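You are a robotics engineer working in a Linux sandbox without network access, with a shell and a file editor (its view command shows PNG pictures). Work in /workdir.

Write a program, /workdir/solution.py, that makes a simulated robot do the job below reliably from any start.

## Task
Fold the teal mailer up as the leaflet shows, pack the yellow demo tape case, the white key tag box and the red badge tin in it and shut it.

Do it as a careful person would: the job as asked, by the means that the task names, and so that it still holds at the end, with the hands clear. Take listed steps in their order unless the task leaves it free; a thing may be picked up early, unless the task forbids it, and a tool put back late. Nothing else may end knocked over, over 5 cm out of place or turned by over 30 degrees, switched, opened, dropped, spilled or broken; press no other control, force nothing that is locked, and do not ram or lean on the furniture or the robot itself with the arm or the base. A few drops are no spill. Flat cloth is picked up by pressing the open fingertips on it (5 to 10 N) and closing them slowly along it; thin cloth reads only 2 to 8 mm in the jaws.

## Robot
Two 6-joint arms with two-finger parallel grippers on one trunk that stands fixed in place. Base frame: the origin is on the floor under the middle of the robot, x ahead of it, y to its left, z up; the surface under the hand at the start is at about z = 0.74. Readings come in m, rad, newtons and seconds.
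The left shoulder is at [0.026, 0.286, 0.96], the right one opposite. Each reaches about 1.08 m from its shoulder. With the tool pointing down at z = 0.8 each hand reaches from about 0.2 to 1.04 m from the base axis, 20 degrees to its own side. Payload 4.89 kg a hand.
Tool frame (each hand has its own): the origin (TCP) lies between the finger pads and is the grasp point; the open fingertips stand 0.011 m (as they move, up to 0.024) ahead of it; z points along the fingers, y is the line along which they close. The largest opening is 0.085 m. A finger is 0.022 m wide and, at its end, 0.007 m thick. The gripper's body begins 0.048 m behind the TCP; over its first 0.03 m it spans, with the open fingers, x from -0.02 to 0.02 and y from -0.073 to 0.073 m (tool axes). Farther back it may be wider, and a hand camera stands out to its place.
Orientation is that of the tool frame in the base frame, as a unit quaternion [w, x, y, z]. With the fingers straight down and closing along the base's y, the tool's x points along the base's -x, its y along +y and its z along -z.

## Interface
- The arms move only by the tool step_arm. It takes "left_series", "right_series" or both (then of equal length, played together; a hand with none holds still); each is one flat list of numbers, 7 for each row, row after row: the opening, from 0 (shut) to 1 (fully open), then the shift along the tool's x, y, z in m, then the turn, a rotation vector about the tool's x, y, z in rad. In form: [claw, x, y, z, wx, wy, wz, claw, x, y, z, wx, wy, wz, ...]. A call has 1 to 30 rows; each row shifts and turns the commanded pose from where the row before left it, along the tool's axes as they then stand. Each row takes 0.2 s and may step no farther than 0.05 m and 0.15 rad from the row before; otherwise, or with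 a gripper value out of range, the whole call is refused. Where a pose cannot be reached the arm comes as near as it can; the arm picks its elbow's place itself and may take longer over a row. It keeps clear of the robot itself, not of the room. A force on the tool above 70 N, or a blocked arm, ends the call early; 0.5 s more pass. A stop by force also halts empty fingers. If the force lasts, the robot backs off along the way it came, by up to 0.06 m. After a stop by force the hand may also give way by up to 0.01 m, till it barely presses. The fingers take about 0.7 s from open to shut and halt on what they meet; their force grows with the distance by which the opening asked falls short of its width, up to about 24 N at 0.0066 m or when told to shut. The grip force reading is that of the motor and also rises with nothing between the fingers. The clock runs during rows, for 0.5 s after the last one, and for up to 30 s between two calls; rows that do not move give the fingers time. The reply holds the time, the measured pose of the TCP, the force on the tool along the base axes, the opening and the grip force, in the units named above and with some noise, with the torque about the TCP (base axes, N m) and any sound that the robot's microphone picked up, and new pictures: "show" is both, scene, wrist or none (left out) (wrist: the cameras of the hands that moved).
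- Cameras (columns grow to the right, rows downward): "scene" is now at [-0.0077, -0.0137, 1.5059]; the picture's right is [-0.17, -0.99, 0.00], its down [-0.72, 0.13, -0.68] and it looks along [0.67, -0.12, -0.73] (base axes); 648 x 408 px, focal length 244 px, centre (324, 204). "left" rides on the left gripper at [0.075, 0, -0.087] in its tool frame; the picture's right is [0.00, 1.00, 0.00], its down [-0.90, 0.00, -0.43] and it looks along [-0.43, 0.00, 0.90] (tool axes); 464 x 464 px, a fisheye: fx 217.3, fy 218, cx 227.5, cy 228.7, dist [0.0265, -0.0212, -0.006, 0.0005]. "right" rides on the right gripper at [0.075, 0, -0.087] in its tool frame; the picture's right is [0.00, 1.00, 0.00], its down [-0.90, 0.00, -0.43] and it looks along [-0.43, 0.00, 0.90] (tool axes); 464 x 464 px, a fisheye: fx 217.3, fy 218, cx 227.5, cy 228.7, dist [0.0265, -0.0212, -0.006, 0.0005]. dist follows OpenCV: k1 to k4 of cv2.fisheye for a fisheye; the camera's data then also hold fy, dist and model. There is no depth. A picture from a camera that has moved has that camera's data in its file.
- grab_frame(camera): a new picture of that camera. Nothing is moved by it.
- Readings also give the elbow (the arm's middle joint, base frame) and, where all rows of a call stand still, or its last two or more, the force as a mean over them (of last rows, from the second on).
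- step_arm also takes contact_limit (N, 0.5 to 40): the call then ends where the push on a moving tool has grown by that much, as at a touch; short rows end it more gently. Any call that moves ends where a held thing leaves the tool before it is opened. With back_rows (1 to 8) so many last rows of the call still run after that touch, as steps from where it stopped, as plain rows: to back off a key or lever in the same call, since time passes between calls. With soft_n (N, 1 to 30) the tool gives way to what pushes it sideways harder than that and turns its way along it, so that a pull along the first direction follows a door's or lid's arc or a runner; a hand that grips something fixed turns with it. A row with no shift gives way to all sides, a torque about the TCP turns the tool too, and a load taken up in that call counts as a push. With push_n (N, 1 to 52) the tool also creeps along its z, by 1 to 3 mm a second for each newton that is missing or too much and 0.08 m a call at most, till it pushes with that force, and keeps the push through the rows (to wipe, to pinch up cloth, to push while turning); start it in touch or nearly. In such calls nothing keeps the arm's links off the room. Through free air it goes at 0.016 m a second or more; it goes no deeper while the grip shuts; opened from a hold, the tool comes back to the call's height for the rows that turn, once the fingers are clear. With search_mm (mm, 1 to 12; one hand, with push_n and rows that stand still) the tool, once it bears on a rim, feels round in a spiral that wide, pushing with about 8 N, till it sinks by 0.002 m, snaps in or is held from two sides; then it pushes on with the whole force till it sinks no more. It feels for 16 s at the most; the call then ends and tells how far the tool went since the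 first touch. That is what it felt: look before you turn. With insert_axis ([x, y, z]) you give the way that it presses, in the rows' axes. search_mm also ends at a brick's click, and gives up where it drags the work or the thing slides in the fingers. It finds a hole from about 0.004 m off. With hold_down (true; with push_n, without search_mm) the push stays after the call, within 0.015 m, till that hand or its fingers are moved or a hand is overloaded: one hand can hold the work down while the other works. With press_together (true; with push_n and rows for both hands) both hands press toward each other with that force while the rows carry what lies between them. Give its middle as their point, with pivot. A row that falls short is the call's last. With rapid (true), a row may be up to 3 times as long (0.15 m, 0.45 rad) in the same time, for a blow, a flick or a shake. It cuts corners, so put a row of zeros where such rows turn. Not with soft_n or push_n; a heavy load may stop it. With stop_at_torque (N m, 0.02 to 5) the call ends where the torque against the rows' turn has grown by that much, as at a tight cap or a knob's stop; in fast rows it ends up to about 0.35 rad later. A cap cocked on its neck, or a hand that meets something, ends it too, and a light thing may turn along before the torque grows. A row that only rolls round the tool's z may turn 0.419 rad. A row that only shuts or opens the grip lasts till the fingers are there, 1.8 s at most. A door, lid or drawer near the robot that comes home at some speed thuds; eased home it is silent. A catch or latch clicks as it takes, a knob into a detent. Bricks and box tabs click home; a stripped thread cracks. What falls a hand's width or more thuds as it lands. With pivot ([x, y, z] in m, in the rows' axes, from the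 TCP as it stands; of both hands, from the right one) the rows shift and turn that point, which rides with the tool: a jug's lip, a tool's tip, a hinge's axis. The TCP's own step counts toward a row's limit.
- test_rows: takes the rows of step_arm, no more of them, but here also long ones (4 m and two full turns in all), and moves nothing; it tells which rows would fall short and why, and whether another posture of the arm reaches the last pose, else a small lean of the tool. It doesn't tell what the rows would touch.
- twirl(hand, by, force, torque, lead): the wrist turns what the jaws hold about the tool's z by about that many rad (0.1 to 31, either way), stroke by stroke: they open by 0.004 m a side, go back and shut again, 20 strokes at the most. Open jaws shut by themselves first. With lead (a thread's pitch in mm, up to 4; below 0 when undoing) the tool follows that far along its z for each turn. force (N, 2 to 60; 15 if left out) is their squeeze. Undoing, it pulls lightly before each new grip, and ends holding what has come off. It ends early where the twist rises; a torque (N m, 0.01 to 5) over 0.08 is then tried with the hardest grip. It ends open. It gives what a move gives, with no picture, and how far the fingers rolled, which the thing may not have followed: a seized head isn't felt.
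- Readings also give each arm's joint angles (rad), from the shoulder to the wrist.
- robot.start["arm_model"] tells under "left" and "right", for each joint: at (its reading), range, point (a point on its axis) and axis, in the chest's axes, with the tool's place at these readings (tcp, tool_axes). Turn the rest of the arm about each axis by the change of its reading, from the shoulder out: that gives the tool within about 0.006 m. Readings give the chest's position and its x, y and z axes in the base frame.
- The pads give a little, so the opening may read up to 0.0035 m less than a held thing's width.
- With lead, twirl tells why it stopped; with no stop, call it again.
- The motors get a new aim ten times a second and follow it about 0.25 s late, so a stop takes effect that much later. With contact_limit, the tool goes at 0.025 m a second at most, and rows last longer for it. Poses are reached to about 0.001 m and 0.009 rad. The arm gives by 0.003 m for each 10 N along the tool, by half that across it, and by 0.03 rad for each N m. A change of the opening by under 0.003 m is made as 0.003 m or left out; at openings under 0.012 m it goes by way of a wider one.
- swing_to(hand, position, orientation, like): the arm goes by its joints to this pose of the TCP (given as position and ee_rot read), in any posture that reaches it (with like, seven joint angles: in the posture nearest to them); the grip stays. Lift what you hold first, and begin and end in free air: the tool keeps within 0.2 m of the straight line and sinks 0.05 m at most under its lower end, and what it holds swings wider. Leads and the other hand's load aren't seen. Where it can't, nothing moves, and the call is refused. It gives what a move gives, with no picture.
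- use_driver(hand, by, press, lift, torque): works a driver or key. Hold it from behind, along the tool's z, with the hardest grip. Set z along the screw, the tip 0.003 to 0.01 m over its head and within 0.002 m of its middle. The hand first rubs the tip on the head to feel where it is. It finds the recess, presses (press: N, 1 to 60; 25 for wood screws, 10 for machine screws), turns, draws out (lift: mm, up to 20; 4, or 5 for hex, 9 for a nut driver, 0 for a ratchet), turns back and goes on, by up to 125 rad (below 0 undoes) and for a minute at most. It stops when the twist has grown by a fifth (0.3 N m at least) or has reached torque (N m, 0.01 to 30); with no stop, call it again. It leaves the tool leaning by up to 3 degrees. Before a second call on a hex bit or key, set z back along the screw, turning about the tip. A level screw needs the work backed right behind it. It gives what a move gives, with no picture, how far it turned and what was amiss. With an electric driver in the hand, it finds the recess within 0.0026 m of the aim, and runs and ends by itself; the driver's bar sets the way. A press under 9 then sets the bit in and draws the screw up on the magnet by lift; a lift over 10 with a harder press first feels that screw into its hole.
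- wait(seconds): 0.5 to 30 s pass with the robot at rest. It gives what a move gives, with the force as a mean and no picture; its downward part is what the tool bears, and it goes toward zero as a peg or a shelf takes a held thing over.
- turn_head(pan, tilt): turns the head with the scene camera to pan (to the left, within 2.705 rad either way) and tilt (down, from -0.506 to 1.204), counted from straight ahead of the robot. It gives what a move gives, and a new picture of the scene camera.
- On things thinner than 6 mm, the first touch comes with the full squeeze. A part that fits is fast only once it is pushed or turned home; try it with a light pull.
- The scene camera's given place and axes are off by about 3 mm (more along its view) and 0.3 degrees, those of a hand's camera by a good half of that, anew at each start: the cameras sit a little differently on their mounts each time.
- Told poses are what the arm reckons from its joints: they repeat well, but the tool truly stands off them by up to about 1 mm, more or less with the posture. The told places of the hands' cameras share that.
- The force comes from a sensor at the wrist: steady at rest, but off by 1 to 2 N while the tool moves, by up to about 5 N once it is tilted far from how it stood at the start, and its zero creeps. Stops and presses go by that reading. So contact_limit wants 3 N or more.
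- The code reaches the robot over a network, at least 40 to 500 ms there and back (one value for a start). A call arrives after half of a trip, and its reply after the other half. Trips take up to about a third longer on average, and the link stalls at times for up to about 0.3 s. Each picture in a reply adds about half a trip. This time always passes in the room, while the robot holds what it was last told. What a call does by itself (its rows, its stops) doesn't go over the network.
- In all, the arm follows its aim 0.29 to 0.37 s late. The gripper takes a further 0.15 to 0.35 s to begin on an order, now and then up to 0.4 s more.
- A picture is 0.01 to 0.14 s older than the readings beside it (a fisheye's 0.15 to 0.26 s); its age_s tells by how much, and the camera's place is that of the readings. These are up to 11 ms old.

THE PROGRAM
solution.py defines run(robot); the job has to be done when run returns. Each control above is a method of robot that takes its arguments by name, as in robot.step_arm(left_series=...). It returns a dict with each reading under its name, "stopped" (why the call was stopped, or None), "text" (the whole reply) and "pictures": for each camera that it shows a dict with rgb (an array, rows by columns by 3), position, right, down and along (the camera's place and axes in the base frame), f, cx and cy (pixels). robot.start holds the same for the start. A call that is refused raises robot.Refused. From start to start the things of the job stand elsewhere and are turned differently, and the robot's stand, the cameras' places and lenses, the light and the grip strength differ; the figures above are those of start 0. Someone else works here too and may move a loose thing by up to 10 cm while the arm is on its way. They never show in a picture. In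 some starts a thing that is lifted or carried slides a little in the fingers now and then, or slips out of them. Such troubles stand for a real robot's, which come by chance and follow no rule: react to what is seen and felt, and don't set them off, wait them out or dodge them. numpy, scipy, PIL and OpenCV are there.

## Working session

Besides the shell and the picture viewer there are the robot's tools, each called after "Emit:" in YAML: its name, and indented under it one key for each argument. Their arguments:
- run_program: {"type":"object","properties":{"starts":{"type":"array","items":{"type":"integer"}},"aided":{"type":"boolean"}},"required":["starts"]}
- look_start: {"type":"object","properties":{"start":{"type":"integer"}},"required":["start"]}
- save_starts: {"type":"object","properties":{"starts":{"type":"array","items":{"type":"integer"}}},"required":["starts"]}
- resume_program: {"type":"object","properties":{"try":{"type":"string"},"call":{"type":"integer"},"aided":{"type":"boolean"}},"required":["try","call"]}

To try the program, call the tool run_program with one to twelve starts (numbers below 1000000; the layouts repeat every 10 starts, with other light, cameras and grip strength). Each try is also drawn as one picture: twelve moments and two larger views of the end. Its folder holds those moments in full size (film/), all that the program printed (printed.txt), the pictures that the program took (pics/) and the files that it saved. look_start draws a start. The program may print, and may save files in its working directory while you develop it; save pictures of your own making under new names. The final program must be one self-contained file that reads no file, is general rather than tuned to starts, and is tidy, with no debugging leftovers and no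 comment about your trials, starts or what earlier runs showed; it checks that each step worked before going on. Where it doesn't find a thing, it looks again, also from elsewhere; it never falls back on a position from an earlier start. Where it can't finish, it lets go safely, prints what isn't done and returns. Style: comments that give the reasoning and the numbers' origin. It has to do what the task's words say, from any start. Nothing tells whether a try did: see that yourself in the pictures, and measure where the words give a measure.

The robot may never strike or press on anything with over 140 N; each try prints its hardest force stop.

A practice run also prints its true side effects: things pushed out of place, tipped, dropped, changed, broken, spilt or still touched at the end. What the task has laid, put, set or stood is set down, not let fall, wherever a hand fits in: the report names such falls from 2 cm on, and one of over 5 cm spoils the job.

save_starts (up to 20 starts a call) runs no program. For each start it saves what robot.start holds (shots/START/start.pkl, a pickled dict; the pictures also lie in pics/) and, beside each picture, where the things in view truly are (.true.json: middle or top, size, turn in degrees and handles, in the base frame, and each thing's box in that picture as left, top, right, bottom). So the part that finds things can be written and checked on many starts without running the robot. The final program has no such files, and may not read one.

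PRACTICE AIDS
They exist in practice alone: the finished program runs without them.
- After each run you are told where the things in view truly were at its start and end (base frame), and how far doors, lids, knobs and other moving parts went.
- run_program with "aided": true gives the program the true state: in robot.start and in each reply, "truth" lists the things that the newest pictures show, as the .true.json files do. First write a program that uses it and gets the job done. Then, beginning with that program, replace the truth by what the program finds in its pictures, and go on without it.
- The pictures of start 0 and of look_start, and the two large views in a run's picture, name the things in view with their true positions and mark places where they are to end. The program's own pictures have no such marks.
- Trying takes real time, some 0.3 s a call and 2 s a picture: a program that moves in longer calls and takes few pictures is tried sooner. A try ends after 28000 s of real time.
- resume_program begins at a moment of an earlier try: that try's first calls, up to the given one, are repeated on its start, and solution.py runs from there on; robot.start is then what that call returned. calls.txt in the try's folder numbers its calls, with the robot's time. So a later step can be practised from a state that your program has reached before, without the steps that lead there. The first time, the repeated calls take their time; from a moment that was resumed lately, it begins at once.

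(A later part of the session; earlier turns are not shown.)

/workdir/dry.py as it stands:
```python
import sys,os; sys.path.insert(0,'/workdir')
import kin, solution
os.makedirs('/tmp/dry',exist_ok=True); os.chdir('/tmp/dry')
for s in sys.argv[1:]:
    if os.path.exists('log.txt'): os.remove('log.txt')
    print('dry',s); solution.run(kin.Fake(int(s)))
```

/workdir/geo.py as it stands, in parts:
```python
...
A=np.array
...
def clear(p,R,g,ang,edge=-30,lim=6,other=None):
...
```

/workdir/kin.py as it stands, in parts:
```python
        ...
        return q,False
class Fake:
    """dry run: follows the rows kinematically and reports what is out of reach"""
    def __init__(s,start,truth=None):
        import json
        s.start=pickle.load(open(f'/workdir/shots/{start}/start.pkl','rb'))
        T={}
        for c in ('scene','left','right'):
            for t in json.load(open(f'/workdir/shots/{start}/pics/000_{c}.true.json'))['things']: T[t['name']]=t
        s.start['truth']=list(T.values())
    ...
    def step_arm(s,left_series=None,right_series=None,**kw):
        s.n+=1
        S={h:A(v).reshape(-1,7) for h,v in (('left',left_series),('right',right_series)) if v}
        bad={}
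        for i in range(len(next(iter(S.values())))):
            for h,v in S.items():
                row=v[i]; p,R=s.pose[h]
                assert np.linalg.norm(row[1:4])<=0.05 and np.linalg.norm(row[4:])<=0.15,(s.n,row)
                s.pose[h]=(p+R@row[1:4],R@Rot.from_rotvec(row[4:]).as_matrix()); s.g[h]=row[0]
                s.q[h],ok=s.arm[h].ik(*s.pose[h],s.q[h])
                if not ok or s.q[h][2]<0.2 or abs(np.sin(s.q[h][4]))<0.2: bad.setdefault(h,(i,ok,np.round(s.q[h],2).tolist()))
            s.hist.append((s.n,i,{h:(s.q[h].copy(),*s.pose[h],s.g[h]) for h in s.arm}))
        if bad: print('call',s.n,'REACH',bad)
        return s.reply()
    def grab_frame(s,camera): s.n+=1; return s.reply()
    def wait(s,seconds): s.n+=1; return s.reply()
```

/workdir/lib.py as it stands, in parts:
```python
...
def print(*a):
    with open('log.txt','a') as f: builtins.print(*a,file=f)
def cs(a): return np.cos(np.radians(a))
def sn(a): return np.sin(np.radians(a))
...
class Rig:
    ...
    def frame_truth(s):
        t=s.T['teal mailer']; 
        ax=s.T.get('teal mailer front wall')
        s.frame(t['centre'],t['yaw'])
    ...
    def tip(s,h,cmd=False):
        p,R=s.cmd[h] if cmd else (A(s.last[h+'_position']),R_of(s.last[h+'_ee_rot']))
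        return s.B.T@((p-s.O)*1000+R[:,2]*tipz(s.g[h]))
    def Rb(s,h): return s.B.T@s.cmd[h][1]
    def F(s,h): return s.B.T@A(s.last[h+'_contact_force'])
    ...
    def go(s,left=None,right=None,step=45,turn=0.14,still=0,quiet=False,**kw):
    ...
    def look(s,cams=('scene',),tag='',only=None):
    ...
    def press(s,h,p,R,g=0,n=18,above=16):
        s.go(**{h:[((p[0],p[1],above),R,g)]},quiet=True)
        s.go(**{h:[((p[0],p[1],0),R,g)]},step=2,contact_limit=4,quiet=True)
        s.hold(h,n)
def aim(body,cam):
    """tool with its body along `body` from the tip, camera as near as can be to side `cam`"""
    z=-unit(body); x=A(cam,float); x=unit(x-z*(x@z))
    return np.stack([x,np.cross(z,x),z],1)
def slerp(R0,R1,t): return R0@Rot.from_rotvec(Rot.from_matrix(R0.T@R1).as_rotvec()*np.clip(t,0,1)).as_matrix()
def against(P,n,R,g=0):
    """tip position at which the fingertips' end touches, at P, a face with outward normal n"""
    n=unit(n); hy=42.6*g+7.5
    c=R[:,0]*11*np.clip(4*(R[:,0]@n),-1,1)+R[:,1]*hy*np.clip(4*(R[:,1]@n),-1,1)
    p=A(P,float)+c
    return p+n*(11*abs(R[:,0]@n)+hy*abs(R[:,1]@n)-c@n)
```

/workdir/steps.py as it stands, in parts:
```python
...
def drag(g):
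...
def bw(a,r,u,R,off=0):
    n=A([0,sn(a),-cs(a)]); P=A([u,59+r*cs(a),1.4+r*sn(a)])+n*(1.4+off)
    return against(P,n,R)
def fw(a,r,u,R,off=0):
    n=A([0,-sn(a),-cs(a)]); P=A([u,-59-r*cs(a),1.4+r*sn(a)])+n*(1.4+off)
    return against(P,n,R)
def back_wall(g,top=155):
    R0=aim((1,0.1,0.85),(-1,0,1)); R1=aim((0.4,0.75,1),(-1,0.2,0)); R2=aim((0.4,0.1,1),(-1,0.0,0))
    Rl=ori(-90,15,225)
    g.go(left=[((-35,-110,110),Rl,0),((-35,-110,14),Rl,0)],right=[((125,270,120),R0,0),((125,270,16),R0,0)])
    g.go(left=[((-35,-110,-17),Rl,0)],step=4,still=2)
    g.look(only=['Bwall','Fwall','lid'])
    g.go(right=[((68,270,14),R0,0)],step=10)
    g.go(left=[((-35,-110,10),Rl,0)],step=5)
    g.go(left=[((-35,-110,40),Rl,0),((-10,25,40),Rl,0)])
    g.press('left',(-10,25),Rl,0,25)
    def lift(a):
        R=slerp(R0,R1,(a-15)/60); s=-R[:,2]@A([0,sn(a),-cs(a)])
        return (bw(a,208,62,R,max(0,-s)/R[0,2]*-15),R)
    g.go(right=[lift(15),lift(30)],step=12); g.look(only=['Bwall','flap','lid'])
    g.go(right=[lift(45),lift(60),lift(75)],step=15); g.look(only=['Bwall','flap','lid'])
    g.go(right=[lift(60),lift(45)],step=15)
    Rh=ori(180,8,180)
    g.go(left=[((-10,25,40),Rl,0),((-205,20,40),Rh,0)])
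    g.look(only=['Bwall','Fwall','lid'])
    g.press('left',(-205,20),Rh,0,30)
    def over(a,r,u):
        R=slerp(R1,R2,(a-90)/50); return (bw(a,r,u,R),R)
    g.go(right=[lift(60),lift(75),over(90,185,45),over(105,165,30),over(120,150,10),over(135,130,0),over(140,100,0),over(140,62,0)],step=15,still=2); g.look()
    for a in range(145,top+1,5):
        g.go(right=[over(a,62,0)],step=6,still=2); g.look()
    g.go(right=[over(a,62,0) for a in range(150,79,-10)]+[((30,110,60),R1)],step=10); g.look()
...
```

View /workdir/pics/leaf.png

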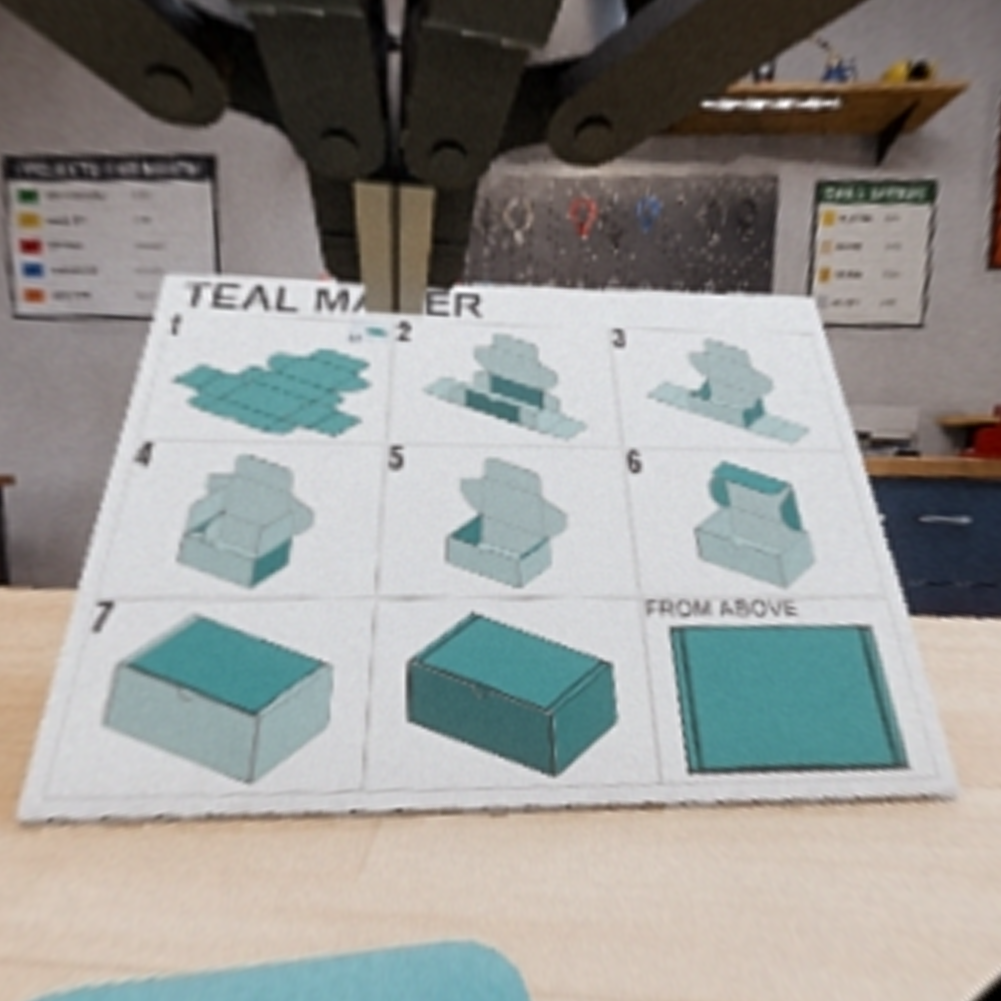

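```bash
cd /workdir && cat $(ls -d runs/* | tail -1)/log.txt
```

```text
#1 r [-161.3   79.    89.1] F [-0.2 -0.6 -0.7] 
#4 r [-83.9 -44.1   3. ] F [-1.2  0.7  2.6] 
#5 r [  0.6 100.4 129.8] F [-1.9 -1.5 -0.4] 
   #6 turn 22 box [ 83.7 -50.5   1. ] yaw -107.0 tilt 0
#7 l [-163.3   80.   111.1] F [0.8 0.2 0.7] | r [162.5  79.  109.3] F [-0.4 -0.5 -1.1] 
table 0.22744554012768248 -0.016683833803362802
#12 l [-140.5  -21.     0.6] F [0.2 0.8 3.1] | r [154.4  69.1   0.4] F [-2.9  0.6  2. ] 
#13 l [-159.    76.9  108.4] F [ 0.6 -0.2  0.4] | r [159.1  76.3 110.2] F [-0.7  0.1 -0.3] 
   #14  box [-2. -0.  2.] yaw -90.0 tilt 0
#15 l [ -35.8 -110.6   13. ] F [ 1.6 -0.   1.9] | r [125.2 269.6  16.1] F [-2.9 -1.5  0.5] 
#16 l [ -35.4 -110.3  -16.7] F [ 1.5 -0.1  2.6] 
   #17  Fwall -2, lid 0, box [-0. -2.  8.] yaw -90.0 tilt 14
#18 r [ 68.6 269.6  13.9] F [-2.1 -2.  -0.1] 
#19 l [ -35.8 -110.6    8.9] F [ 0.8 -0.3  0.9] 
#20 l [-10.2  25.   39.7] F [ 1.1 -0.7  1.8] 
#23 hold left [-10.3  24.2   4. ] [-2.9 -5.3 25.7] 
#24 r [ 71.1 251.1  84.5] F [-0.1 -0.8 -1.6] 
   #25  Bwall 20, lid 11, flap 1, box [-1. -2.  1.] yaw -88.0 tilt 0
#26 r [ 56.6 123.6 199.2] F [8.5 2.6 0.9] 
   #27  Bwall 72, lid 9, flap -1, box [-3.  5.  3.] yaw -79.0 tilt 1
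#28 r [ 70.2 218.  133.6] F [-1.9 -1.1 -0.1] 
#29 l [-204.5   20.1   28.2] F [1.  0.3 0.7] 
   #30  Bwall 23, lid -1, box [-2.  4.  2.] yaw -79.0 tilt 0
#33 hold left [-204.2   21.8    2.3] [-2.3 -2.6 29.3] 
#35 r [-9.1 19.4 45.1] F [-0.9 -1.2 -0.4] 
   #36  Bwall 23, Fwall -1, Lin 1, Ltop -1, lid -1, box [-2.  4.  2.] yaw -79.0 tilt 1
#37 r [-9.5 16.  41.7] F [-2.  -0.7 -0.4] 
   #38  Bwall 23, Fwall -1, Lin 1, Ltop -1, lid -1, box [-2.  4.  2.] yaw -79.0 tilt 1
#39 r [-8.7 13.  36.6] F [-1.8 -0.7 -0.2] 
   #40  Bwall 23, Fwall -1, Lin 1, Ltop -1, box [-2.  4.  2.] yaw -79.0 tilt 1
#41 r [-9.1 10.5 31.6] F [-1.5 -0.5  0.7] 
   #42  Bwall 23, Fwall -1, Lin 1, Ltop -1, box [-2.  4.  2.] yaw -79.0 tilt 1
#43 r [ 31.  108.8  59.4] F [-1.  -0.6  0. ] 
   #44  Bwall 23, Lin 1, Ltop -1, lid -1, flap 1, box [-2.  4.  2.] yaw -79.0 tilt 0
#45 l [-205.6   14.2   84.2] F [ 0.3 -0.2  0.7] | r [200.8 129.8  99.7] F [-1.6 -0.2  0.5] 
#46 l [ -36.5 -162.1   15.2] F [ 1.6 -0.5  2.5] | r [110.8  24.2  49.4] F [-1.1 -0.8 -1.1] 
#49 hold right [71.3 32.9  5.2] [-0.7 -6.9 30.9] 
#50 l [ -35.7 -129.5  -38.8] F [ 2.8 -3.2  2.9] 
#51 l [-25.  -73.8  39. ] F [ 0.2 -5.8  1.4] 
   #52  Bwall 23, Fwall 88, Ltop -1, box [-2.  4.  1.] yaw -79.0 tilt 0
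#53 l [-17.9 -32.4  32.9] F [ -5.3 -16.2  22.4] 
   #54  Bwall 24, Fwall 132, Ltop -1, RFear -27, box [-1. 10.  1.] yaw -82.0 tilt 0
#55 l [-17.8 -29.7  32.6] F [ -6.  -19.4  28.3] 
   #56  Bwall 24, Fwall 132, Ltop -1, RFear -25, box [-1. 12.  1.] yaw -83.0 tilt 0
#57 l [-17.8 -27.2  32.1] F [ -7.9 -21.8  34.5] 
   #58  Bwall 24, Fwall 133, Ltop -1, RFear -23, box [ 0. 14.  1.] yaw -84.0 tilt 0
#59 l [-17.9 -22.   31.5] F [ -8.9 -24.6  38.4] 
   #60  Bwall 24, Fwall 134, Ltop -1, RFear -19, box [ 1. 18.  1.] yaw -86.0 tilt 0
#61 l [ -35.4 -111.9   44.8] F [ 2.5 -0.7  2. ] 
   #64  Bwall 24, Fwall 80, LFear -1, lid -1, RFear -11, box [ 0. 18.  1.] yaw -87.0 tilt 0
```

View /workdir/runs/014_start4/film.png

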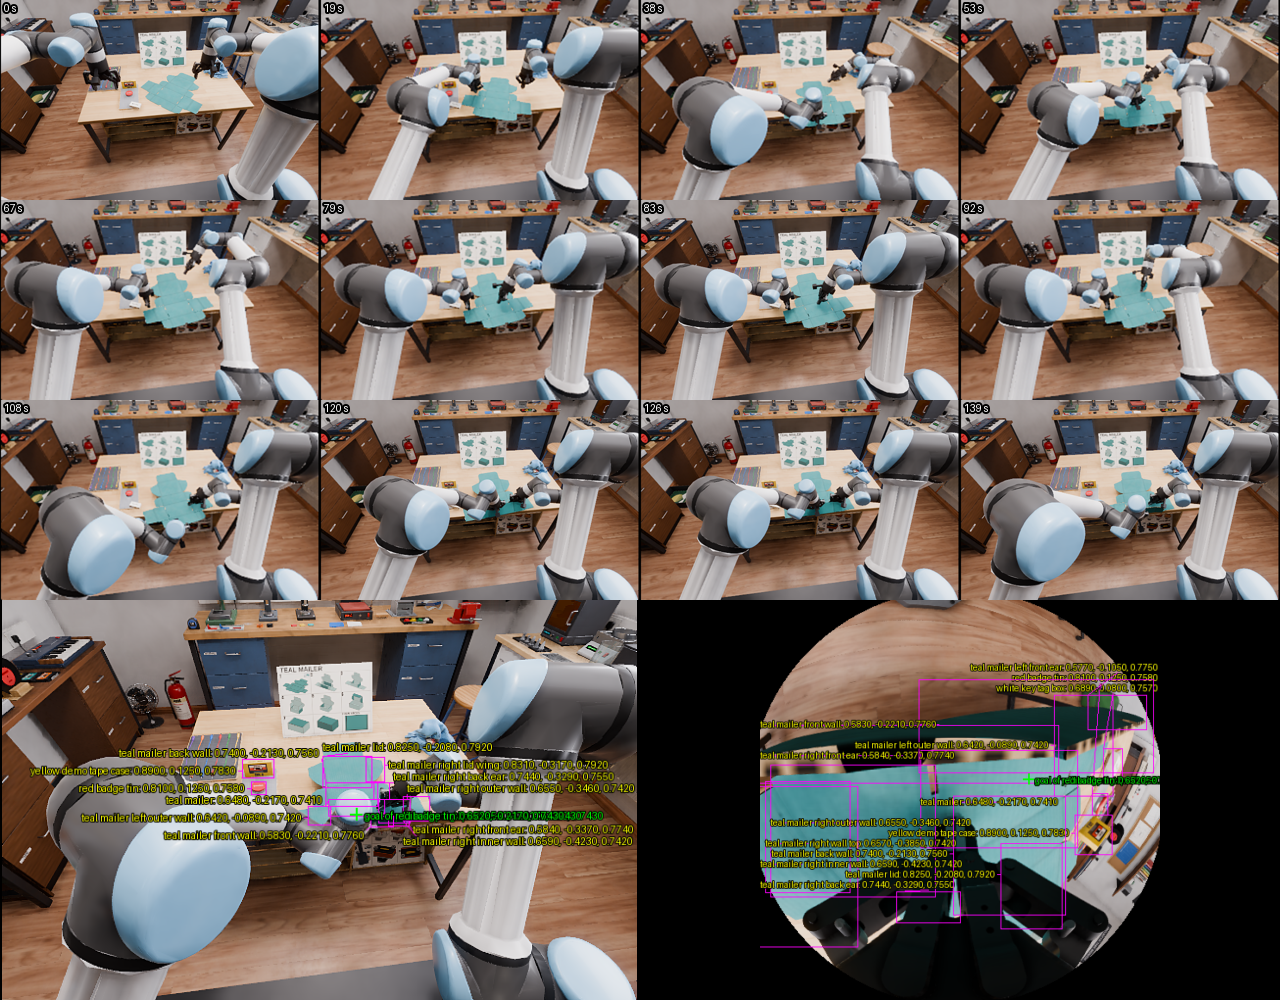

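```bash
cd /workdir && sed -n 48,56p runs/014_start4/calls.txt | cut -c1-150; cat > solution.py <<'E'
import sys; sys.path.insert(0,'/workdir')
from steps import *
def run(robot):
    g=Rig(robot); g.look(['scene','right']); g.frame_truth()
    F1=aim((-0.2,-0.45,1),(0,-1,0))
    def over(a): return (fw(a,58,-25,F1),F1)
    for dwell in (0.5,10,30,90):
        g.go(left=[over(a) for a in (80,90,100,108)],step=6,still=2); g.look(['right'],only=['Fwall'],tag='held')
        t=dwell
        while t>0:
            g.last=robot.wait(seconds=min(t,30)); t-=30; print(g.F('left'))
        g.go(left=[over(a) for a in (100,90,80,70,60,50,40)],step=8,still=2); g.look(['right'],only=['Fwall'],tag='rest after %s'%dwell)
    robot.wait(seconds=30); g.look(['right'],only=['Fwall'],tag='30 s later')
E
```

```text
48 105.5 s step_arm
49 107.6 s step_arm
50 110.7 s step_arm
51 115.4 s step_arm
52 115.8 s grab_frame
53 119.5 s step_arm
54 119.9 s grab_frame
55 121.6 s step_arm
56 122.0 s grab_frame
```

Emit:
resume_program:
  try: "014_start4"
  call: 52
  aided: true

```text
start 4: the program ran to its end; ended at 320 s after 26 calls; force stops 0; side effects: tape mailer is still touched; picture: runs/015_start4/film.png
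truly, at the start (base frame, m): teal mailer middle [0.774, -0.175, 0.741], turned -131.0 degrees; yellow demo tape case middle [0.89, 0.125, 0.783], turned -90.0 degrees; teal mailer inside top [0.777, -0.177, 0.743], turned -131.0 degrees; white key tag box middle [0.689, 0.08, 0.757], turned -114.0 degrees; red badge tin middle [0.81, 0.125, 0.758], turned -90.0 degrees; teal mailer right inner wall middle [0.638, -0.329, 0.741], turned to 0.0 degrees (shut 90.0, open 0.0); teal mailer right wall top middle [0.663, -0.301, 0.741], turned to 0.0 degrees (shut 90.0, open 0.0); teal mailer right outer wall middle [0.689, -0.271, 0.741], turned to -0.0 degrees (shut 90.0, open 0.0); teal mailer right back ear middle [0.767, -0.323, 0.741], turned to 0.0 degrees (shut 90.0, open 0.0); teal mailer right front ear middle [0.628, -0.2, 0.741], turned to -0.0 degrees (shut 90.0, open 0.0); teal mailer right lid wing middle [0.843, -0.38, 0.741], turned to 0.0 degrees (shut 90.0, open 0.0); teal mailer back wall middle [0.846, -0.237, 0.741], turned to -0.0 degrees (shut 90.0, open 0.0); teal mailer front wall middle [0.704, -0.112, 0.741], turned to 0.0 degrees (shut 90.0, open 0.0); teal mailer lid middle [0.915, -0.299, 0.741], turned to -0.0 degrees (shut 90.0, open 0.0); order board middle [0.8, 0.125, 0.744], turned -90.0 degrees; teal mailer left back ear middle [0.921, -0.149, 0.741], turned to 0.0 degrees (shut 90.0, open 0.0)
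truly, at the end (base frame, m): teal mailer middle [0.636, -0.214, 0.741], turned -79.0 degrees; yellow demo tape case middle [0.89, 0.125, 0.783], turned -90.0 degrees; teal mailer inside top [0.64, -0.214, 0.743], turned -79.0 degrees; white key tag box middle [0.689, 0.08, 0.757], turned -114.0 degrees; red badge tin middle [0.81, 0.125, 0.758], turned -90.0 degrees; teal mailer right outer wall middle [0.66, -0.341, 0.742], turned to 0.4 degrees (shut 90.0, open 0.0); teal mailer front wall middle [0.562, -0.228, 0.773], turned to 61.9 degrees (shut 90.0, open 0.0); teal mailer right wall top middle [0.667, -0.379, 0.742], turned to -0.0 degrees (shut 90.0, open 0.0); teal mailer right front ear middle [0.584, -0.343, 0.772], turned to 0.1 degrees (shut 90.0, open 0.0); teal mailer right back ear middle [0.746, -0.312, 0.755], turned to -0.0 degrees (shut 90.0, open 0.0); teal mailer left front ear middle [0.541, -0.114, 0.772], turned to -0.0 degrees (shut 90.0, open 0.0); teal mailer right inner wall middle [0.674, -0.417, 0.742], turned to -0.0 degrees (shut 90.0, open 0.0); teal mailer back wall middle [0.726, -0.197, 0.756], turned to 23.2 degrees (shut 90.0, open 0.0); teal mailer left outer wall middle [0.612, -0.088, 0.742], turned to 0.0 degrees (shut 90.0, open 0.0); teal mailer right lid wing middle [0.83, -0.288, 0.791], turned to 0.0 degrees (shut 90.0, open 0.0); teal mailer left wall top middle [0.605, -0.049, 0.742], turned to -0.6 degrees (shut 90.0, open 0.0)
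truly, parts that move: teal mailer right inner wall turns from 90 (shut) to 0 (open) degrees: 0 at the start, 0 to 0 on the way, -0 at the end; teal mailer right wall top turns from 90 (shut) to 0 (open) degrees: 0 at the start, 0 to 0 on the way, -0 at the end; teal mailer right outer wall turns from 90 (shut) to 0 (open) degrees: -0 at the start, -0 to 0.5 on the way, 0.4 at the end; teal mailer right back ear turns from 90 (shut) to 0 (open) degrees: 0 at the start, 0 to 0 on the way, -0 at the end; teal mailer right front ear turns from 90 (shut) to 0 (open) degrees: -0 at the start, -0 to 0.2 on the way, 0.1 at the end; teal mailer right lid wing turns from 90 (shut) to 0 (open) degrees: 0 at the start, 0 to 0 on the way, 0 at the end; teal mailer back wall turns from 90 (shut) to 0 (open) degrees: -0 at the start, -0.9 to 71.8 on the way, 23.2 at the end; teal mailer front wall turns from 90 (shut) to 0 (open) degrees: 0 at the start, -1.6 to 106.5 on the way, 61.9 at the end
```

```bash
cd /workdir && cat $(ls -d runs/* | tail -1)/log.txt
```

```text
   #2  Bwall 23, Fwall 88, Lin 1, Ltop -1, box [ 634. -215.  741.] yaw -79.0 tilt 0
#3 l [-21.6 -52.3  53.9] F [ 0.3 -4.2  2.5] 
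   #4 held Fwall 106, box [0.2 1.  1. ] yaw -79.0 tilt 0
[ 0.1 -4.   2.3]
#5 l [ -28.1 -113.    32.4] F [ 1.8 -1.   2.2] 
   #6 rest after 0.5 Fwall 58, box [0.2 1.  1. ] yaw -79.0 tilt 0
#7 l [-21.8 -52.6  53.7] F [ 0.4 -3.6  2.4] 
   #8 held Fwall 106, box [0.2 1.  1. ] yaw -79.0 tilt 0
[ 1.1 -3.6  2.9]
#9 l [ -28.1 -113.5   32.3] F [ 1.6 -1.1  2.2] 
   #10 rest after 10 Fwall 62, box [0.2 1.  1. ] yaw -79.0 tilt 0
#11 l [-21.7 -52.2  53.5] F [ 2.  -3.7  1.6] 
   #12 held Fwall 106, box [0.2 1.  1. ] yaw -79.0 tilt 0
[ 1.7 -3.4  2.4]
#13 l [ -28.4 -114.1   32.5] F [ 2.  -0.6  2.4] 
   #14 rest after 30 Fwall 62, box [-0.6  2.2  1. ] yaw -79.0 tilt 0
#15 l [-21.9 -52.8  53.5] F [ 1.9 -3.5  2.4] 
   #16 held Fwall 105, box [-0.6  2.2  1. ] yaw -79.0 tilt 0
[ 1.4 -3.2  2.5]
[ 1.4 -3.1  2.4]
[ 1.3 -3.   2.3]
#17 l [ -28.4 -113.8   32.3] F [ 1.6 -0.8  1.9] 
   #18 rest after 90 Fwall 62, box [-0.6  2.2  1. ] yaw -79.0 tilt 0
   #19 30 s later Fwall 62, box [-0.6  2.2  1. ] yaw -79.0 tilt 0
```

```bash
cd /workdir
python - <<'E'
s=open('/workdir/steps.py').read()
s=s[:s.index('def back_wall')]
s+='''
FRONT=(0,-1,0)
def back_wall(g,top=138):
    R0=aim((0.9,-0.03,0.43),(0,0,1)); R1=aim((0.65,0.35,0.7),(-1,0,0.5)); R2=aim((0.45,0.2,1),(-1,0,0))
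    Rl=aim((-0.25,-1,1),FRONT); Rs=aim((-0.25,-0.5,1),FRONT)
    g.go(left=[((-20,-110,110),Rs,0),((-20,-110,14),Rs,0)],right=[((125,280,120),R0,0),((110,280,18),R0,0)])
    g.go(left=[((-20,-110,-17),Rs,0)],step=4,still=2)
    g.go(right=[((45,280,18),R0,0)],step=12)
    g.go(left=[((-20,-110,14),Rs,0)],step=5)
    g.go(left=[((-20,-100,50),Rs,0),((0,-5,45),Rl,0)])
    g.press('left',(0,-5),Rl,0,30,above=22)
    g.look(only=['Bwall','Fwall','lid'])
    def lift(a,r=218,u=45):
        R=slerp(R0,R1,(a-25)/60) if a<90 else slerp(R1,R2,(a-90)/35)
        return (bw(a,r,u,R),R)
    g.go(right=[lift(a) for a in (10,20,30,40)],step=15); g.look(only=['Bwall','flap','lid'])
    g.go(right=[lift(a) for a in (50,60,70,80)],step=15); g.look(only=['Bwall','flap','lid'])
    g.go(right=[lift(90,190,35),lift(95,150,25),lift(100,100,15),lift(105,60,10)],step=15); g.look(only=['Bwall','flap','lid'])
    g.go(right=[lift(a,60,10) for a in (115,125,top)],step=5,still=2); g.look()
    g.r.wait(seconds=6)
    g.go(right=[lift(a,60,10) for a in (125,110,95,80)]+[((40,120,70),R1),((220,150,140),R1)],step=15); g.look()
def front_wall(g,top=138):
    F0=aim((-0.3,-0.65,1),FRONT); F1=aim((-0.3,-0.45,1),FRONT); F2=aim((-0.35,-0.25,1),FRONT)
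    Rh=aim((0.3,0,1),FRONT)
    g.go(left=[((-10,-30,40),aim((-0.25,-1,1),FRONT)),((-35,-160,40),F0)],right=[((240,20,140),Rh,0)])
    g.go(right=[((90,22,110),Rh,0)])
    g.press('right',(58,24),Rh,0,30,above=20)
    g.go(left=[((-35,-150,-22),F0),((-35,-126,-24),F0)],step=15)
    W=[]
    for a in range(0,91,10):
        R=slerp(F0,F1,(a-40)/50); W.append((fw(a,58,-30,R,max(0,55-a)/3.5),R))
    g.go(left=W,step=8); g.look()
    def over(a):
        R=slerp(F1,F2,(a-90)/50); return (fw(a,58,-30,R),R)
    g.go(left=[over(a) for a in (100,110,120,130,top)],step=6,still=2); g.look()
    g.r.wait(seconds=6)
    g.go(left=[over(a) for a in range(130,69,-15)]+[((-35,-115,70),F1),((-60,-115,120),F1)],step=12); g.look(['scene','right','left'])
def ear_path(su,sv,top=150,wall=80):
    """fingertip path round the ear's hinge; su: side, sv: -1 front, +1 back"""
    R=aim((su,0,0.95),FRONT)
    up=A([0,sv*cs(wall),sn(wall)]); inw=A([0,-sv*sn(wall),cs(wall)]); out=A([su,0,0.])
    def at(e,r=44,off=0):
        d=out*cs(e)+inw*sn(e); n=out*sn(e)-inw*cs(e)
        P=A([su*90.5,sv*59,1.4])+up*18+d*r+n*(1.4+off)
        return (against(P,n,R),R)
    return R,at
def ears(g,h,top=150):
    su=1 if h=='right' else -1
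    for sv in (-1,1):
        R,at=ear_path(su,sv); p=at(0,44,14)[0]
        g.go(**{h:[((su*215,0,110),R,0),((su*190,p[1],70),R),(p,R)]})
        for e in (30,60,90,120,top):
            g.go(**{h:[at(x) for x in (e-20,e-10,e)]},step=8); g.look(['scene','left','right'] if e in (30,top) else [h],only=['RL'[h=='left']+'FB'[sv>0]+'ear','FB'[sv>0]+'wall'])
        g.r.wait(seconds=6)
        g.go(**{h:[at(e) for e in range(top-15,70,-15)]+[((su*150,sv*15,50),R)]},step=12); g.look(['scene','left','right'])
    g.go(**{h:[((su*215,0,110),R,0)]})
def hold_base(g,h):
    su=1 if h=='right' else -1
    R=aim((su*0.25,-0.05,1),FRONT)
    g.go(**{h:[((su*75,-10,115),R,0),((su*45,0,45),R,0)]})
    g.press(h,(su*40,0),R,0,30,above=18)
def leave(g,h):
    su=1 if h=='right' else -1
    p=g.tip(h); R=g.Rb(h)
    g.go(**{h:[((p[0]+su*10,p[1]-10,110),R),((su*220,-10,130),R)]})
'''
open('/workdir/steps.py','w').write(s)
E
cat > solution.py <<'E'
import sys; sys.path.insert(0,'/workdir')
from steps import *
def run(robot):
    g=Rig(robot)
    drag(g); back_wall(g); front_wall(g)
    leave(g,'right'); hold_base(g,'left'); ears(g,'right')
    leave(g,'left'); hold_base(g,'right'); ears(g,'left')
E
python dry.py 0 1 2 3 4 5 6 7 8 9
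cat > t1.py <<'E'
from steps import *
import geo, builtins
P=builtins.print
Rl=aim((-0.25,-1,1),FRONT)
for a in (120,130,138): P('holder',a,geo.clear((0,-5,12),Rl,0,{'Bwall':a}))
R0=aim((0.9,-0.03,0.43),(0,0,1)); R1=aim((0.65,0.35,0.7),(-1,0,0.5)); R2=aim((0.45,0.2,1),(-1,0,0))
def lift(a,r=218,u=45):
    R=slerp(R0,R1,(a-25)/60) if a<90 else slerp(R1,R2,(a-90)/35)
    return (bw(a,r,u,R),R)
for a in ((10,),(30,),(50,),(70,),(80,),(90,190,35),(95,150,25),(100,100,15),(105,60,10),(120,60,10),(138,60,10)):
    p,R=lift(*a); P(a,p,geo.clear(p,R,0,{'Bwall':a[0]},other=((0,-5,12),Rl,0)))
F0=aim((-0.3,-0.65,1),FRONT); F1=aim((-0.3,-0.45,1),FRONT); F2=aim((-0.35,-0.25,1),FRONT);Rh=aim((0.3,0,1),FRONT)
for a in (90,110,125,138):
    R=slerp(F1,F2,(a-90)/50);p=fw(a,58,-30,R); an={'Bwall':82,'Fwall':a}
    P('F',a,geo.clear(p,R,0,an,other=((58,24,6),Rh,0)),geo.clear((58,24,6),Rh,0,an))
Rh=aim((-0.25,-0.05,1),FRONT)
for sv in (-1,1):
    R,at=ear_path(1,sv)
    for e in (0,30,60,90,120,150):
        an={'Bwall':80,'Fwall':80,'RFear':e if sv<0 else 90,'RBear':e if sv>0 else 0}
        p=at(e)[0]; P(sv,e,p,geo.clear(p,R,0,an,other=((-40,0,6),Rh,0)))
P(geo.clear((-40,0,6),Rh,0,an))
E
python t1.py
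```

```text
dry 0
dry 1
dry 2
dry 3
dry 4
dry 5
dry 6
dry 7
dry 8
dry 9
holder 120 ['pad/base -0', 'pad/table 3']
holder 130 ['pad/base -0', 'pad/table 3']
holder 138 ['pad/base -0', 'pad/table 3', 'spring/lid 6', 'coup/lid 5', 'body/lid -1', 'body/flap -1', 'wrist/flap -0']
(10,) [ 49.9 279.   27.6] ['pad/flap -1', 'foll/flap -1']
(30,) [ 50.2 255.7  99.2] ['pad/flap -1', 'foll/flap -1', 'spring/flap 5']
(50,) [ 50.8 206.9 157.6] ['pad/flap -1', 'foll/flap -1', 'spring/flap 2']
(70,) [ 49.  142.  198.5] ['pad/flap 0', 'foll/flap -1', 'spring/flap 1']
(80,) [ 44.7 105.5 212.9] ['pad/flap -0', 'foll/flap -1', 'spring/flap 5']
(90, 190, 35) [ 30.7  68.4 191.7] ['pad/lid -0', 'pad/flap 0', 'foll/flap -1', 'coup/flap -1']
(95, 150, 25) [ 19.1  55.6 152.6] ['pad/lid -0', 'foll/lid -0', 'foll/flap -1', 'coup/lid 0', 'coup/flap -1']
(100, 100, 15) [  7.6  51.4 102.8] ['pad/lid 0', 'foll/lid -0', 'coup/lid -1', 'coup/flap -1', 'coup/Rwing 5']
(105, 60, 10) [ 1.3 53.1 63.1] ['pad/Bwall 0', 'pad/lid 5', 'foll/Bwall 4', 'foll/lid 3', 'coup/lid -1']
(120, 60, 10) [-0.  38.4 57.2] ['pad/Bwall 0']
(138, 60, 10) [-0.1 23.6 45.5] ['pad/Bwall -0', 'HANDS 25']
F 90 ['pad/Fwall -0', 'foll/Fwall 4'] ['pad/base 1', 'pad/table 4']
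F 110 ['pad/Fwall 0'] ['pad/base 1', 'pad/table 4']
F 125 ['pad/Fwall -0'] ['pad/base 1', 'pad/table 4']
F 138 ['pad/Fwall 0'] ['pad/base 1', 'pad/table 4']
-1 0 [137.1 -75.   16.1] ['pad/RFear -1', 'foll/RFear -1']
-1 30 [134.5 -52.7  17.3] ['pad/RFear 0', 'foll/RFear 1']
-1 60 [118.9 -36.3  20.2] ['pad/RFear -0']
-1 90 [ 97.1 -18.8  21.3] ['pad/RFear 0']
-1 120 [ 74.9 -12.9  20.4] ['pad/RFear 0']
-1 150 [ 58.  -28.2  18.1] ['pad/RFear 0', 'foll/RFear 5']
1 0 [137.1  75.   16.1] ['pad/RBear -1', 'foll/RBear -1']
1 30 [134.5  52.7  17.3] ['pad/RBear 0', 'foll/RBear 1']
1 60 [118.9  36.3  20.2] ['pad/RBear -0']
1 90 [97.1 18.8 21.3] ['pad/RBear 0']
1 120 [74.9 12.9 20.4] ['pad/RBear 0']
1 150 [58.  28.2 18.1] ['pad/RBear 0', 'foll/RBear 5']
['pad/base 1', 'pad/table 4']
```

```bash
cd /workdir && sed -i 's/R1=aim((0.65,0.35,0.7),(-1,0,0.5)); R2=aim((0.45,0.2,1),(-1,0,0))/R1=aim((0.5,0.62,0.6),(-1,0,0.5)); R2=aim((0.35,0.4,0.9),(-1,0,0))/' steps.py t1.py && python t1.py | sed -n 4,14p && python dry.py 0 1 2 3 4 5 6 7 8 9
```

```text
(10,) [ 49.9 279.   27.6] ['pad/flap -1', 'foll/flap -1']
(30,) [ 50.1 255.6  99.1] ['pad/flap -1', 'foll/flap -1', 'spring/flap 5']
(50,) [ 50.6 206.3 157.1] ['pad/flap -1', 'foll/flap -1', 'spring/flap 2']
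(70,) [ 46.8 141.4 199.1] ['pad/flap 0', 'foll/flap -1']
(80,) [ 42.5 104.5 212.3] ['pad/flap -0', 'foll/flap 3']
(90, 190, 35) [ 28.8  67.5 190. ] ['pad/lid 1', 'pad/flap -0']
(95, 150, 25) [ 17.4  54.7 150.5] ['pad/lid -0']
(100, 100, 15) [  6.1  50.6 100.5] ['pad/lid -0']
(105, 60, 10) [-0.  52.5 60.5] ['pad/Bwall -0', 'pad/lid 6']
(120, 60, 10) [-0.5 38.4 54.6] ['pad/Bwall 0']
(138, 60, 10) [-0.4 23.7 42.9] ['pad/Bwall -0', 'HANDS 25']
dry 0
dry 1
call 33 REACH {'right': (17, True, [-0.28, 1.33, 0.19, 0.63, 1.26, 1.03])}
call 35 REACH {'right': (0, False, [-0.4, 1.95, 0.03, -1.15, 1.24, 1.05])}
call 36 REACH {'right': (0, False, [-0.32, 1.95, 0.03, -1.15, 1.72, -0.56])}
call 37 REACH {'right': (0, False, [-0.44, 1.95, 0.03, -1.15, 1.05, -0.6])}
call 38 REACH {'right': (0, False, [-0.41, 1.95, 0.03, -1.15, 0.97, -0.21])}
call 39 REACH {'right': (0, False, [-0.27, 1.95, 0.03, -1.15, 1.2, -0.19])}
call 50 REACH {'right': (0, False, [-0.28, 1.95, 0.03, -1.15, 1.18, -0.16])}
call 55 REACH {'right': (0, False, [-0.38, 1.95, 0.03, -1.15, 1.38, -0.25])}
call 56 REACH {'right': (0, False, [-0.67, 1.95, 0.03, -1.15, 0.88, -0.84])}
call 60 REACH {'right': (0, False, [-0.62, 1.95, 0.03, -1.15, 0.85, -0.77])}
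call 62 REACH {'right': (0, False, [-0.59, 1.95, 0.03, -1.15, 0.83, -0.73])}
call 64 REACH {'right': (0, False, [-0.54, 1.95, 0.03, -1.15, 0.8, -0.66])}
call 66 REACH {'right': (0, False, [-0.49, 1.95, 0.03, -1.15, 0.78, -0.61])}
call 71 REACH {'right': (0, False, [-0.48, 1.95, 0.03, -1.15, 0.79, -0.58])}
call 75 REACH {'right': (0, False, [-0.61, 1.95, 0.03, -1.15, 0.86, -0.69])}
call 76 REACH {'right': (0, False, [-0.57, 1.95, 0.03, -1.15, 0.72, -0.68])}
call 80 REACH {'right': (0, False, [-0.53, 1.95, 0.03, -1.15, 0.79, -0.62])}
call 82 REACH {'right': (0, False, [-0.53, 1.95, 0.03, -1.15, 0.78, -0.63])}
call 84 REACH {'right': (0, False, [-0.51, 1.95, 0.03, -1.15, 0.78, -0.6])}
call 86 REACH {'right': (0, False, [-0.48, 1.95, 0.03, -1.15, 0.76, -0.59])}
call 91 REACH {'right': (0, False, [-0.46, 1.95, 0.03, -1.15, 0.75, -0.53])}
call 95 REACH {'right': (0, False, [-0.58, 1.95, 0.03, -1.15, 0.86, -0.64])}
call 97 REACH {'right': (0, False, [-0.62, 1.95, 0.03, -1.15, 0.91, -0.64])}
call 98 REACH {'right': (0, False, [-0.16, 0.38, 2.86, -1.15, 1.32, -0.15])}
call 99 REACH {'right': (0, False, [-0.16, 0.39, 2.86, -1.15, 1.32, -0.15])}
call 100 REACH {'right': (0, False, [-0.16, 0.43, 2.86, -1.15, 1.32, -0.15])}
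dry 2
dry 3
dry 4
call 33 REACH {'right': (19, True, [-0.25, 1.36, 0.1, 0.58, 1.24, 1.05])}
call 35 REACH {'right': (0, False, [-0.35, 1.95, 0.03, -1.15, 1.19, 1.07])}
call 36 REACH {'right': (0, False, [-0.25, 1.95, 0.03, -1.15, 1.69, -0.46])}
call 37 REACH {'right': (0, False, [-0.36, 1.95, 0.03, -1.15, 1.04, -0.53])}
call 38 REACH {'right': (0, False, [-0.33, 1.95, 0.03, -1.15, 0.95, -0.12])}
call 39 REACH {'right': (0, False, [-0.12, 0.41, 2.86, -1.15, 1.28, -0.12])}
call 50 REACH {'right': (0, False, [-0.12, 0.32, 2.86, -1.15, 1.28, -0.13])}
call 55 REACH {'right': (0, False, [-2.97, -1.66, 1.33, -0.65, 2.01, 3.05])}
dry 5
call 27 REACH {'right': (19, True, [-0.25, 1.36, 0.1, 0.58, 1.23, 1.05])}
call 29 REACH {'right': (0, False, [-0.35, 1.95, 0.03, -1.15, 1.19, 1.07])}
call 30 REACH {'right': (0, False, [-0.25, 1.95, 0.03, -1.15, 1.69, -0.46])}
call 31 REACH {'right': (0, False, [-0.36, 1.95, 0.03, -1.15, 1.04, -0.52])}
call 32 REACH {'right': (0, False, [-0.33, 1.81, 0.33, -1.01, 0.95, -0.12])}
call 33 REACH {'right': (0, False, [-0.12, 0.41, 2.86, -1.15, 1.28, -0.12])}
call 44 REACH {'right': (0, False, [-0.12, 0.32, 2.86, -1.15, 1.28, -0.13])}
call 49 REACH {'right': (0, False, [-2.97, -1.66, 1.33, -0.65, 2.01, 3.05])}
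call 50 REACH {'right': (0, False, [-2.97, -1.66, 2.76, 0.26, 2.97, -3.05])}
call 54 REACH {'right': (0, False, [-2.97, -1.66, 2.75, 0.27, 2.97, -3.05])}
call 56 REACH {'right': (0, False, [-2.97, -1.66, 2.74, 0.28, 2.97, -3.05])}
call 58 REACH {'right': (0, False, [-2.97, -1.66, 2.73, 0.28, 2.97, -3.05])}
call 60 REACH {'right': (0, False, [-2.97, -1.66, 2.71, 0.27, 2.97, -3.05])}
call 65 REACH {'right': (0, False, [-2.97, -1.66, 2.7, 0.26, 2.97, -3.05])}
call 69 REACH {'right': (0, False, [-2.97, -1.66, 2.69, 0.53, 2.94, -3.05])}
call 70 REACH {'right': (0, False, [-2.97, -1.66, 2.74, 0.3, 2.97, -3.05])}
call 74 REACH {'right': (0, False, [-2.97, -1.66, 2.74, 0.29, 2.97, -3.05])}
call 76 REACH {'right': (0, False, [-2.97, -1.66, 2.73, 0.29, 2.97, -3.05])}
call 78 REACH {'right': (0, False, [-2.97, -1.66, 2.73, 0.29, 2.97, -3.05])}
call 80 REACH {'right': (0, False, [-2.97, -1.66, 2.71, 0.28, 2.97, -3.05])}
call 85 REACH {'right': (0, False, [-2.97, -1.66, 2.7, 0.28, 2.97, -3.05])}
call 89 REACH {'right': (0, False, [-2.97, -1.66, 2.67, 0.45, 2.97, -3.05])}
call 91 REACH {'right': (0, False, [-2.97, -1.66, 2.62, 0.83, 2.53, -3.05])}
call 92 REACH {'right': (0, False, [-2.73, -1.66, 1.59, -0.76, 1.77, -2.71])}
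call 93 REACH {'right': (0, False, [-2.73, -1.66, 1.59, -0.76, 1.77, -2.71])}
call 94 REACH {'right': (0, False, [-2.73, -1.66, 1.65, -0.76, 1.77, -2.71])}
dry 6
dry 7
call 27 REACH {'right': (20, True, [-0.21, 1.34, 0.14, 0.6, 1.2, 1.08])}
call 29 REACH {'right': (0, False, [-0.3, 1.95, 0.03, -1.15, 1.16, 1.07])}
call 30 REACH {'right': (0, False, [-0.18, 1.95, 0.03, -1.15, 1.67, -0.37])}
call 31 REACH {'right': (0, False, [-0.28, 1.95, 0.03, -1.15, 1.03, -0.45])}
call 32 REACH {'right': (0, False, [-0.11, 0.38, 2.86, -1.15, 1.15, 0.01])}
call 33 REACH {'right': (0, False, [-0.03, 0.41, 2.86, -1.15, 1.28, -0.03])}
call 44 REACH {'right': (0, False, [-0.04, 0.33, 2.86, -1.15, 1.28, -0.04])}
call 49 REACH {'right': (0, False, [-2.9, -1.66, 2.5, -1.15, -0.85, -1.14])}
call 50 REACH {'right': (0, False, [-2.97, -0.83, 0.03, -1.15, -2.35, 0.21])}
call 54 REACH {'right': (0, False, [-2.97, -0.79, 0.03, -1.15, -2.35, 0.22])}
call 56 REACH {'right': (0, False, [-2.97, -0.78, 0.03, -1.15, -2.37, 0.23])}
call 58 REACH {'right': (0, False, [-2.97, -0.77, 0.03, -1.15, -2.39, 0.24])}
call 60 REACH {'right': (0, False, [-2.92, -0.75, 0.03, -1.15, -2.38, 0.31])}
call 65 REACH {'right': (0, False, [-2.91, -0.75, 0.03, -1.15, -2.37, 0.29])}
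call 69 REACH {'right': (0, False, [-2.97, -0.67, 0.03, -1.15, -2.23, 0.15])}
call 70 REACH {'right': (0, False, [-2.97, -0.68, 0.03, -1.15, -2.29, 0.18])}
call 74 REACH {'right': (0, False, [-2.97, -0.71, 0.03, -1.15, -2.32, 0.2])}
call 76 REACH {'right': (0, False, [-2.97, -0.72, 0.03, -1.15, -2.35, 0.22])}
call 78 REACH {'right': (0, False, [-2.97, -0.74, 0.03, -1.15, -2.38, 0.23])}
call 80 REACH {'right': (0, False, [-2.93, -0.73, 0.03, -1.15, -2.38, 0.28])}
call 85 REACH {'right': (0, False, [-2.93, -0.72, 0.03, -1.15, -2.37, 0.28])}
call 89 REACH {'right': (0, False, [-2.97, -0.65, 0.03, -1.15, -2.23, 0.15])}
call 91 REACH {'right': (0, False, [-2.97, -0.59, 0.03, -1.15, -2.14, 0.16])}
call 92 REACH {'right': (0, False, [-2.65, -0.57, 0.03, -1.15, -1.77, 0.51])}
call 93 REACH {'right': (0, False, [-2.65, -0.57, 0.03, -1.15, -1.77, 0.5])}
call 94 REACH {'right': (0, False, [-2.65, -0.58, 0.03, -1.15, -1.77, 0.5])}
dry 8
dry 9
call 27 REACH {'right': (19, True, [-0.26, 1.38, 0.07, 0.56, 1.24, 1.05])}
call 29 REACH {'right': (0, False, [-0.35, 1.95, 0.03, -1.15, 1.2, 1.07])}
call 30 REACH {'right': (0, False, [-0.26, 1.95, 0.03, -1.15, 1.69, -0.47])}
call 31 REACH {'right': (0, False, [-0.37, 1.95, 0.03, -1.15, 1.04, -0.53])}
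call 32 REACH {'right': (0, False, [-0.33, 1.95, 0.03, -1.15, 0.95, -0.13])}
call 33 REACH {'right': (0, False, [-0.12, 0.41, 2.86, -1.15, 1.28, -0.13])}
call 44 REACH {'right': (0, False, [-0.13, 0.32, 2.86, -1.15, 1.28, -0.13])}
call 49 REACH {'right': (0, False, [-2.97, -0.51, 0.03, -1.15, -1.79, 0.09])}
call 50 REACH {'right': (0, False, [-2.97, -0.81, 0.03, -1.15, -2.28, 0.19])}
call 54 REACH {'right': (0, False, [-2.97, -0.77, 0.03, -1.15, -2.28, 0.19])}
call 56 REACH {'right': (0, False, [-2.97, -0.76, 0.03, -1.15, -2.3, 0.2])}
call 58 REACH {'right': (0, False, [-2.97, -0.75, 0.03, -1.15, -2.32, 0.2])}
call 60 REACH {'right': (0, False, [-2.97, -0.76, 0.03, -1.15, -2.35, 0.22])}
call 65 REACH {'right': (0, False, [-2.97, -0.77, 0.03, -1.15, -2.35, 0.21])}
call 69 REACH {'right': (0, False, [-2.97, -0.64, 0.03, -1.15, -2.14, 0.11])}
call 70 REACH {'right': (0, False, [-2.97, -0.66, 0.03, -1.15, -2.2, 0.14])}
call 74 REACH {'right': (0, False, [-2.97, -0.69, 0.03, -1.15, -2.24, 0.16])}
call 76 REACH {'right': (0, False, [-2.97, -0.7, 0.03, -1.15, -2.27, 0.18])}
call 78 REACH {'right': (0, False, [-2.97, -0.72, 0.03, -1.15, -2.31, 0.2])}
call 80 REACH {'right': (0, False, [-2.97, -0.73, 0.03, -1.15, -2.34, 0.21])}
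call 85 REACH {'right': (0, False, [-2.97, -0.73, 0.03, -1.15, -2.34, 0.21])}
call 89 REACH {'right': (0, False, [-2.97, -0.63, 0.03, -1.15, -2.13, 0.11])}
call 91 REACH {'right': (0, False, [-2.97, -0.57, 0.03, -1.15, -2.03, 0.11])}
call 92 REACH {'right': (0, False, [-2.74, -0.58, 0.03, -1.15, -1.78, 0.42])}
call 93 REACH {'right': (0, False, [-2.74, -0.58, 0.03, -1.15, -1.78, 0.41])}
call 94 REACH {'right': (0, False, [-2.74, -0.6, 0.03, -1.15, -1.78, 0.42])}
```

```bash
cd /workdir && python - <<'E'
s=open('kin.py').read()
s=s.replace("        if bad: print('call',s.n,'REACH',bad)\n","        if bad: raise Reach('call %d REACH %s'%(s.n,bad))\n")
s=s.replace("class Fake:","class Reach(Exception): pass\nclass Fake:")
open('kin.py','w').write(s)
open('dry.py','w').write('''import sys,os,traceback; sys.path.insert(0,'/workdir')
import kin, solution
os.makedirs('/tmp/dry',exist_ok=True); os.chdir('/tmp/dry')
for s in sys.argv[1:] or range(10):
    if os.path.exists('log.txt'): os.remove('log.txt')
    try: solution.run(kin.Fake(int(s))); print(s,'ok',end='; ')
    except kin.Reach as e:
        tb=[f for f in traceback.extract_tb(e.__traceback__) if 'steps' in f.filename or 'solution' in f.filename]
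        print('\\n',s,e,[(f.name,f.lineno) for f in tb])
''')
for f in ('steps.py','t1.py'):
    s=open(f).read()
    s=s.replace("R=slerp(R0,R1,(a-25)/60) if a<90 else slerp(R1,R2,(a-90)/35)","R=slerp(R0,R1,(a-50)/42) if a<92 else slerp(R1,R2,(a-92)/35)")
    s=s.replace("R1=aim((0.5,0.62,0.6),(-1,0,0.5))","R1=aim((0.58,0.56,0.6),(-1,0,0.5))")
    open(f,'w').write(s)
E
python t1.py | sed -n 4,14p && python dry.py
```

```text
(10,) [ 49.9 279.   27.6] ['pad/flap -1', 'foll/flap -1']
(30,) [ 50.  255.8  99.3] ['pad/flap -1', 'foll/flap -1', 'spring/flap 5']
(50,) [ 50.  207.5 157.6] ['pad/flap -1', 'foll/flap -1', 'spring/flap 4']
(70,) [ 48.3 141.8 198. ] ['pad/flap 0', 'foll/flap -1', 'spring/flap 2']
(80,) [ 43.2 105.2 213.4] ['pad/flap -0', 'foll/flap -0']
(90, 190, 35) [ 28.3  68.2 191.7] ['pad/lid 1', 'pad/flap -0', 'foll/flap 5', 'coup/flap 5']
(95, 150, 25) [ 16.6  55.2 152.1] ['pad/lid -0']
(100, 100, 15) [  5.2  50.9 102. ] ['pad/lid 0']
(105, 60, 10) [-0.5 52.7 61.7] ['pad/Bwall -0', 'pad/lid 6']
(120, 60, 10) [-0.5 38.4 54.9] ['pad/Bwall 0']
(138, 60, 10) [-0.4 23.7 42.9] ['pad/Bwall -0', 'HANDS 25']
0 ok; 
 1 call 33 REACH {'right': (20, True, [-0.35, 1.32, 0.18, 0.62, 1.21, 0.98])} [('run', 5), ('back_wall', 77)]
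2 ok; 3 ok; 
 4 call 33 REACH {'right': (22, True, [-0.32, 1.32, 0.15, 0.6, 1.19, 1.0])} [('run', 5), ('back_wall', 77)]

 5 call 27 REACH {'right': (22, True, [-0.32, 1.32, 0.15, 0.6, 1.19, 1.0])} [('run', 5), ('back_wall', 77)]
6 ok; 
 7 call 27 REACH {'right': (24, True, [-0.29, 1.35, 0.07, 0.55, 1.17, 1.02])} [('run', 5), ('back_wall', 77)]
8 ok; 
 9 call 27 REACH {'right': (22, True, [-0.33, 1.34, 0.11, 0.58, 1.19, 1.0])} [('run', 5), ('back_wall', 77)]
```

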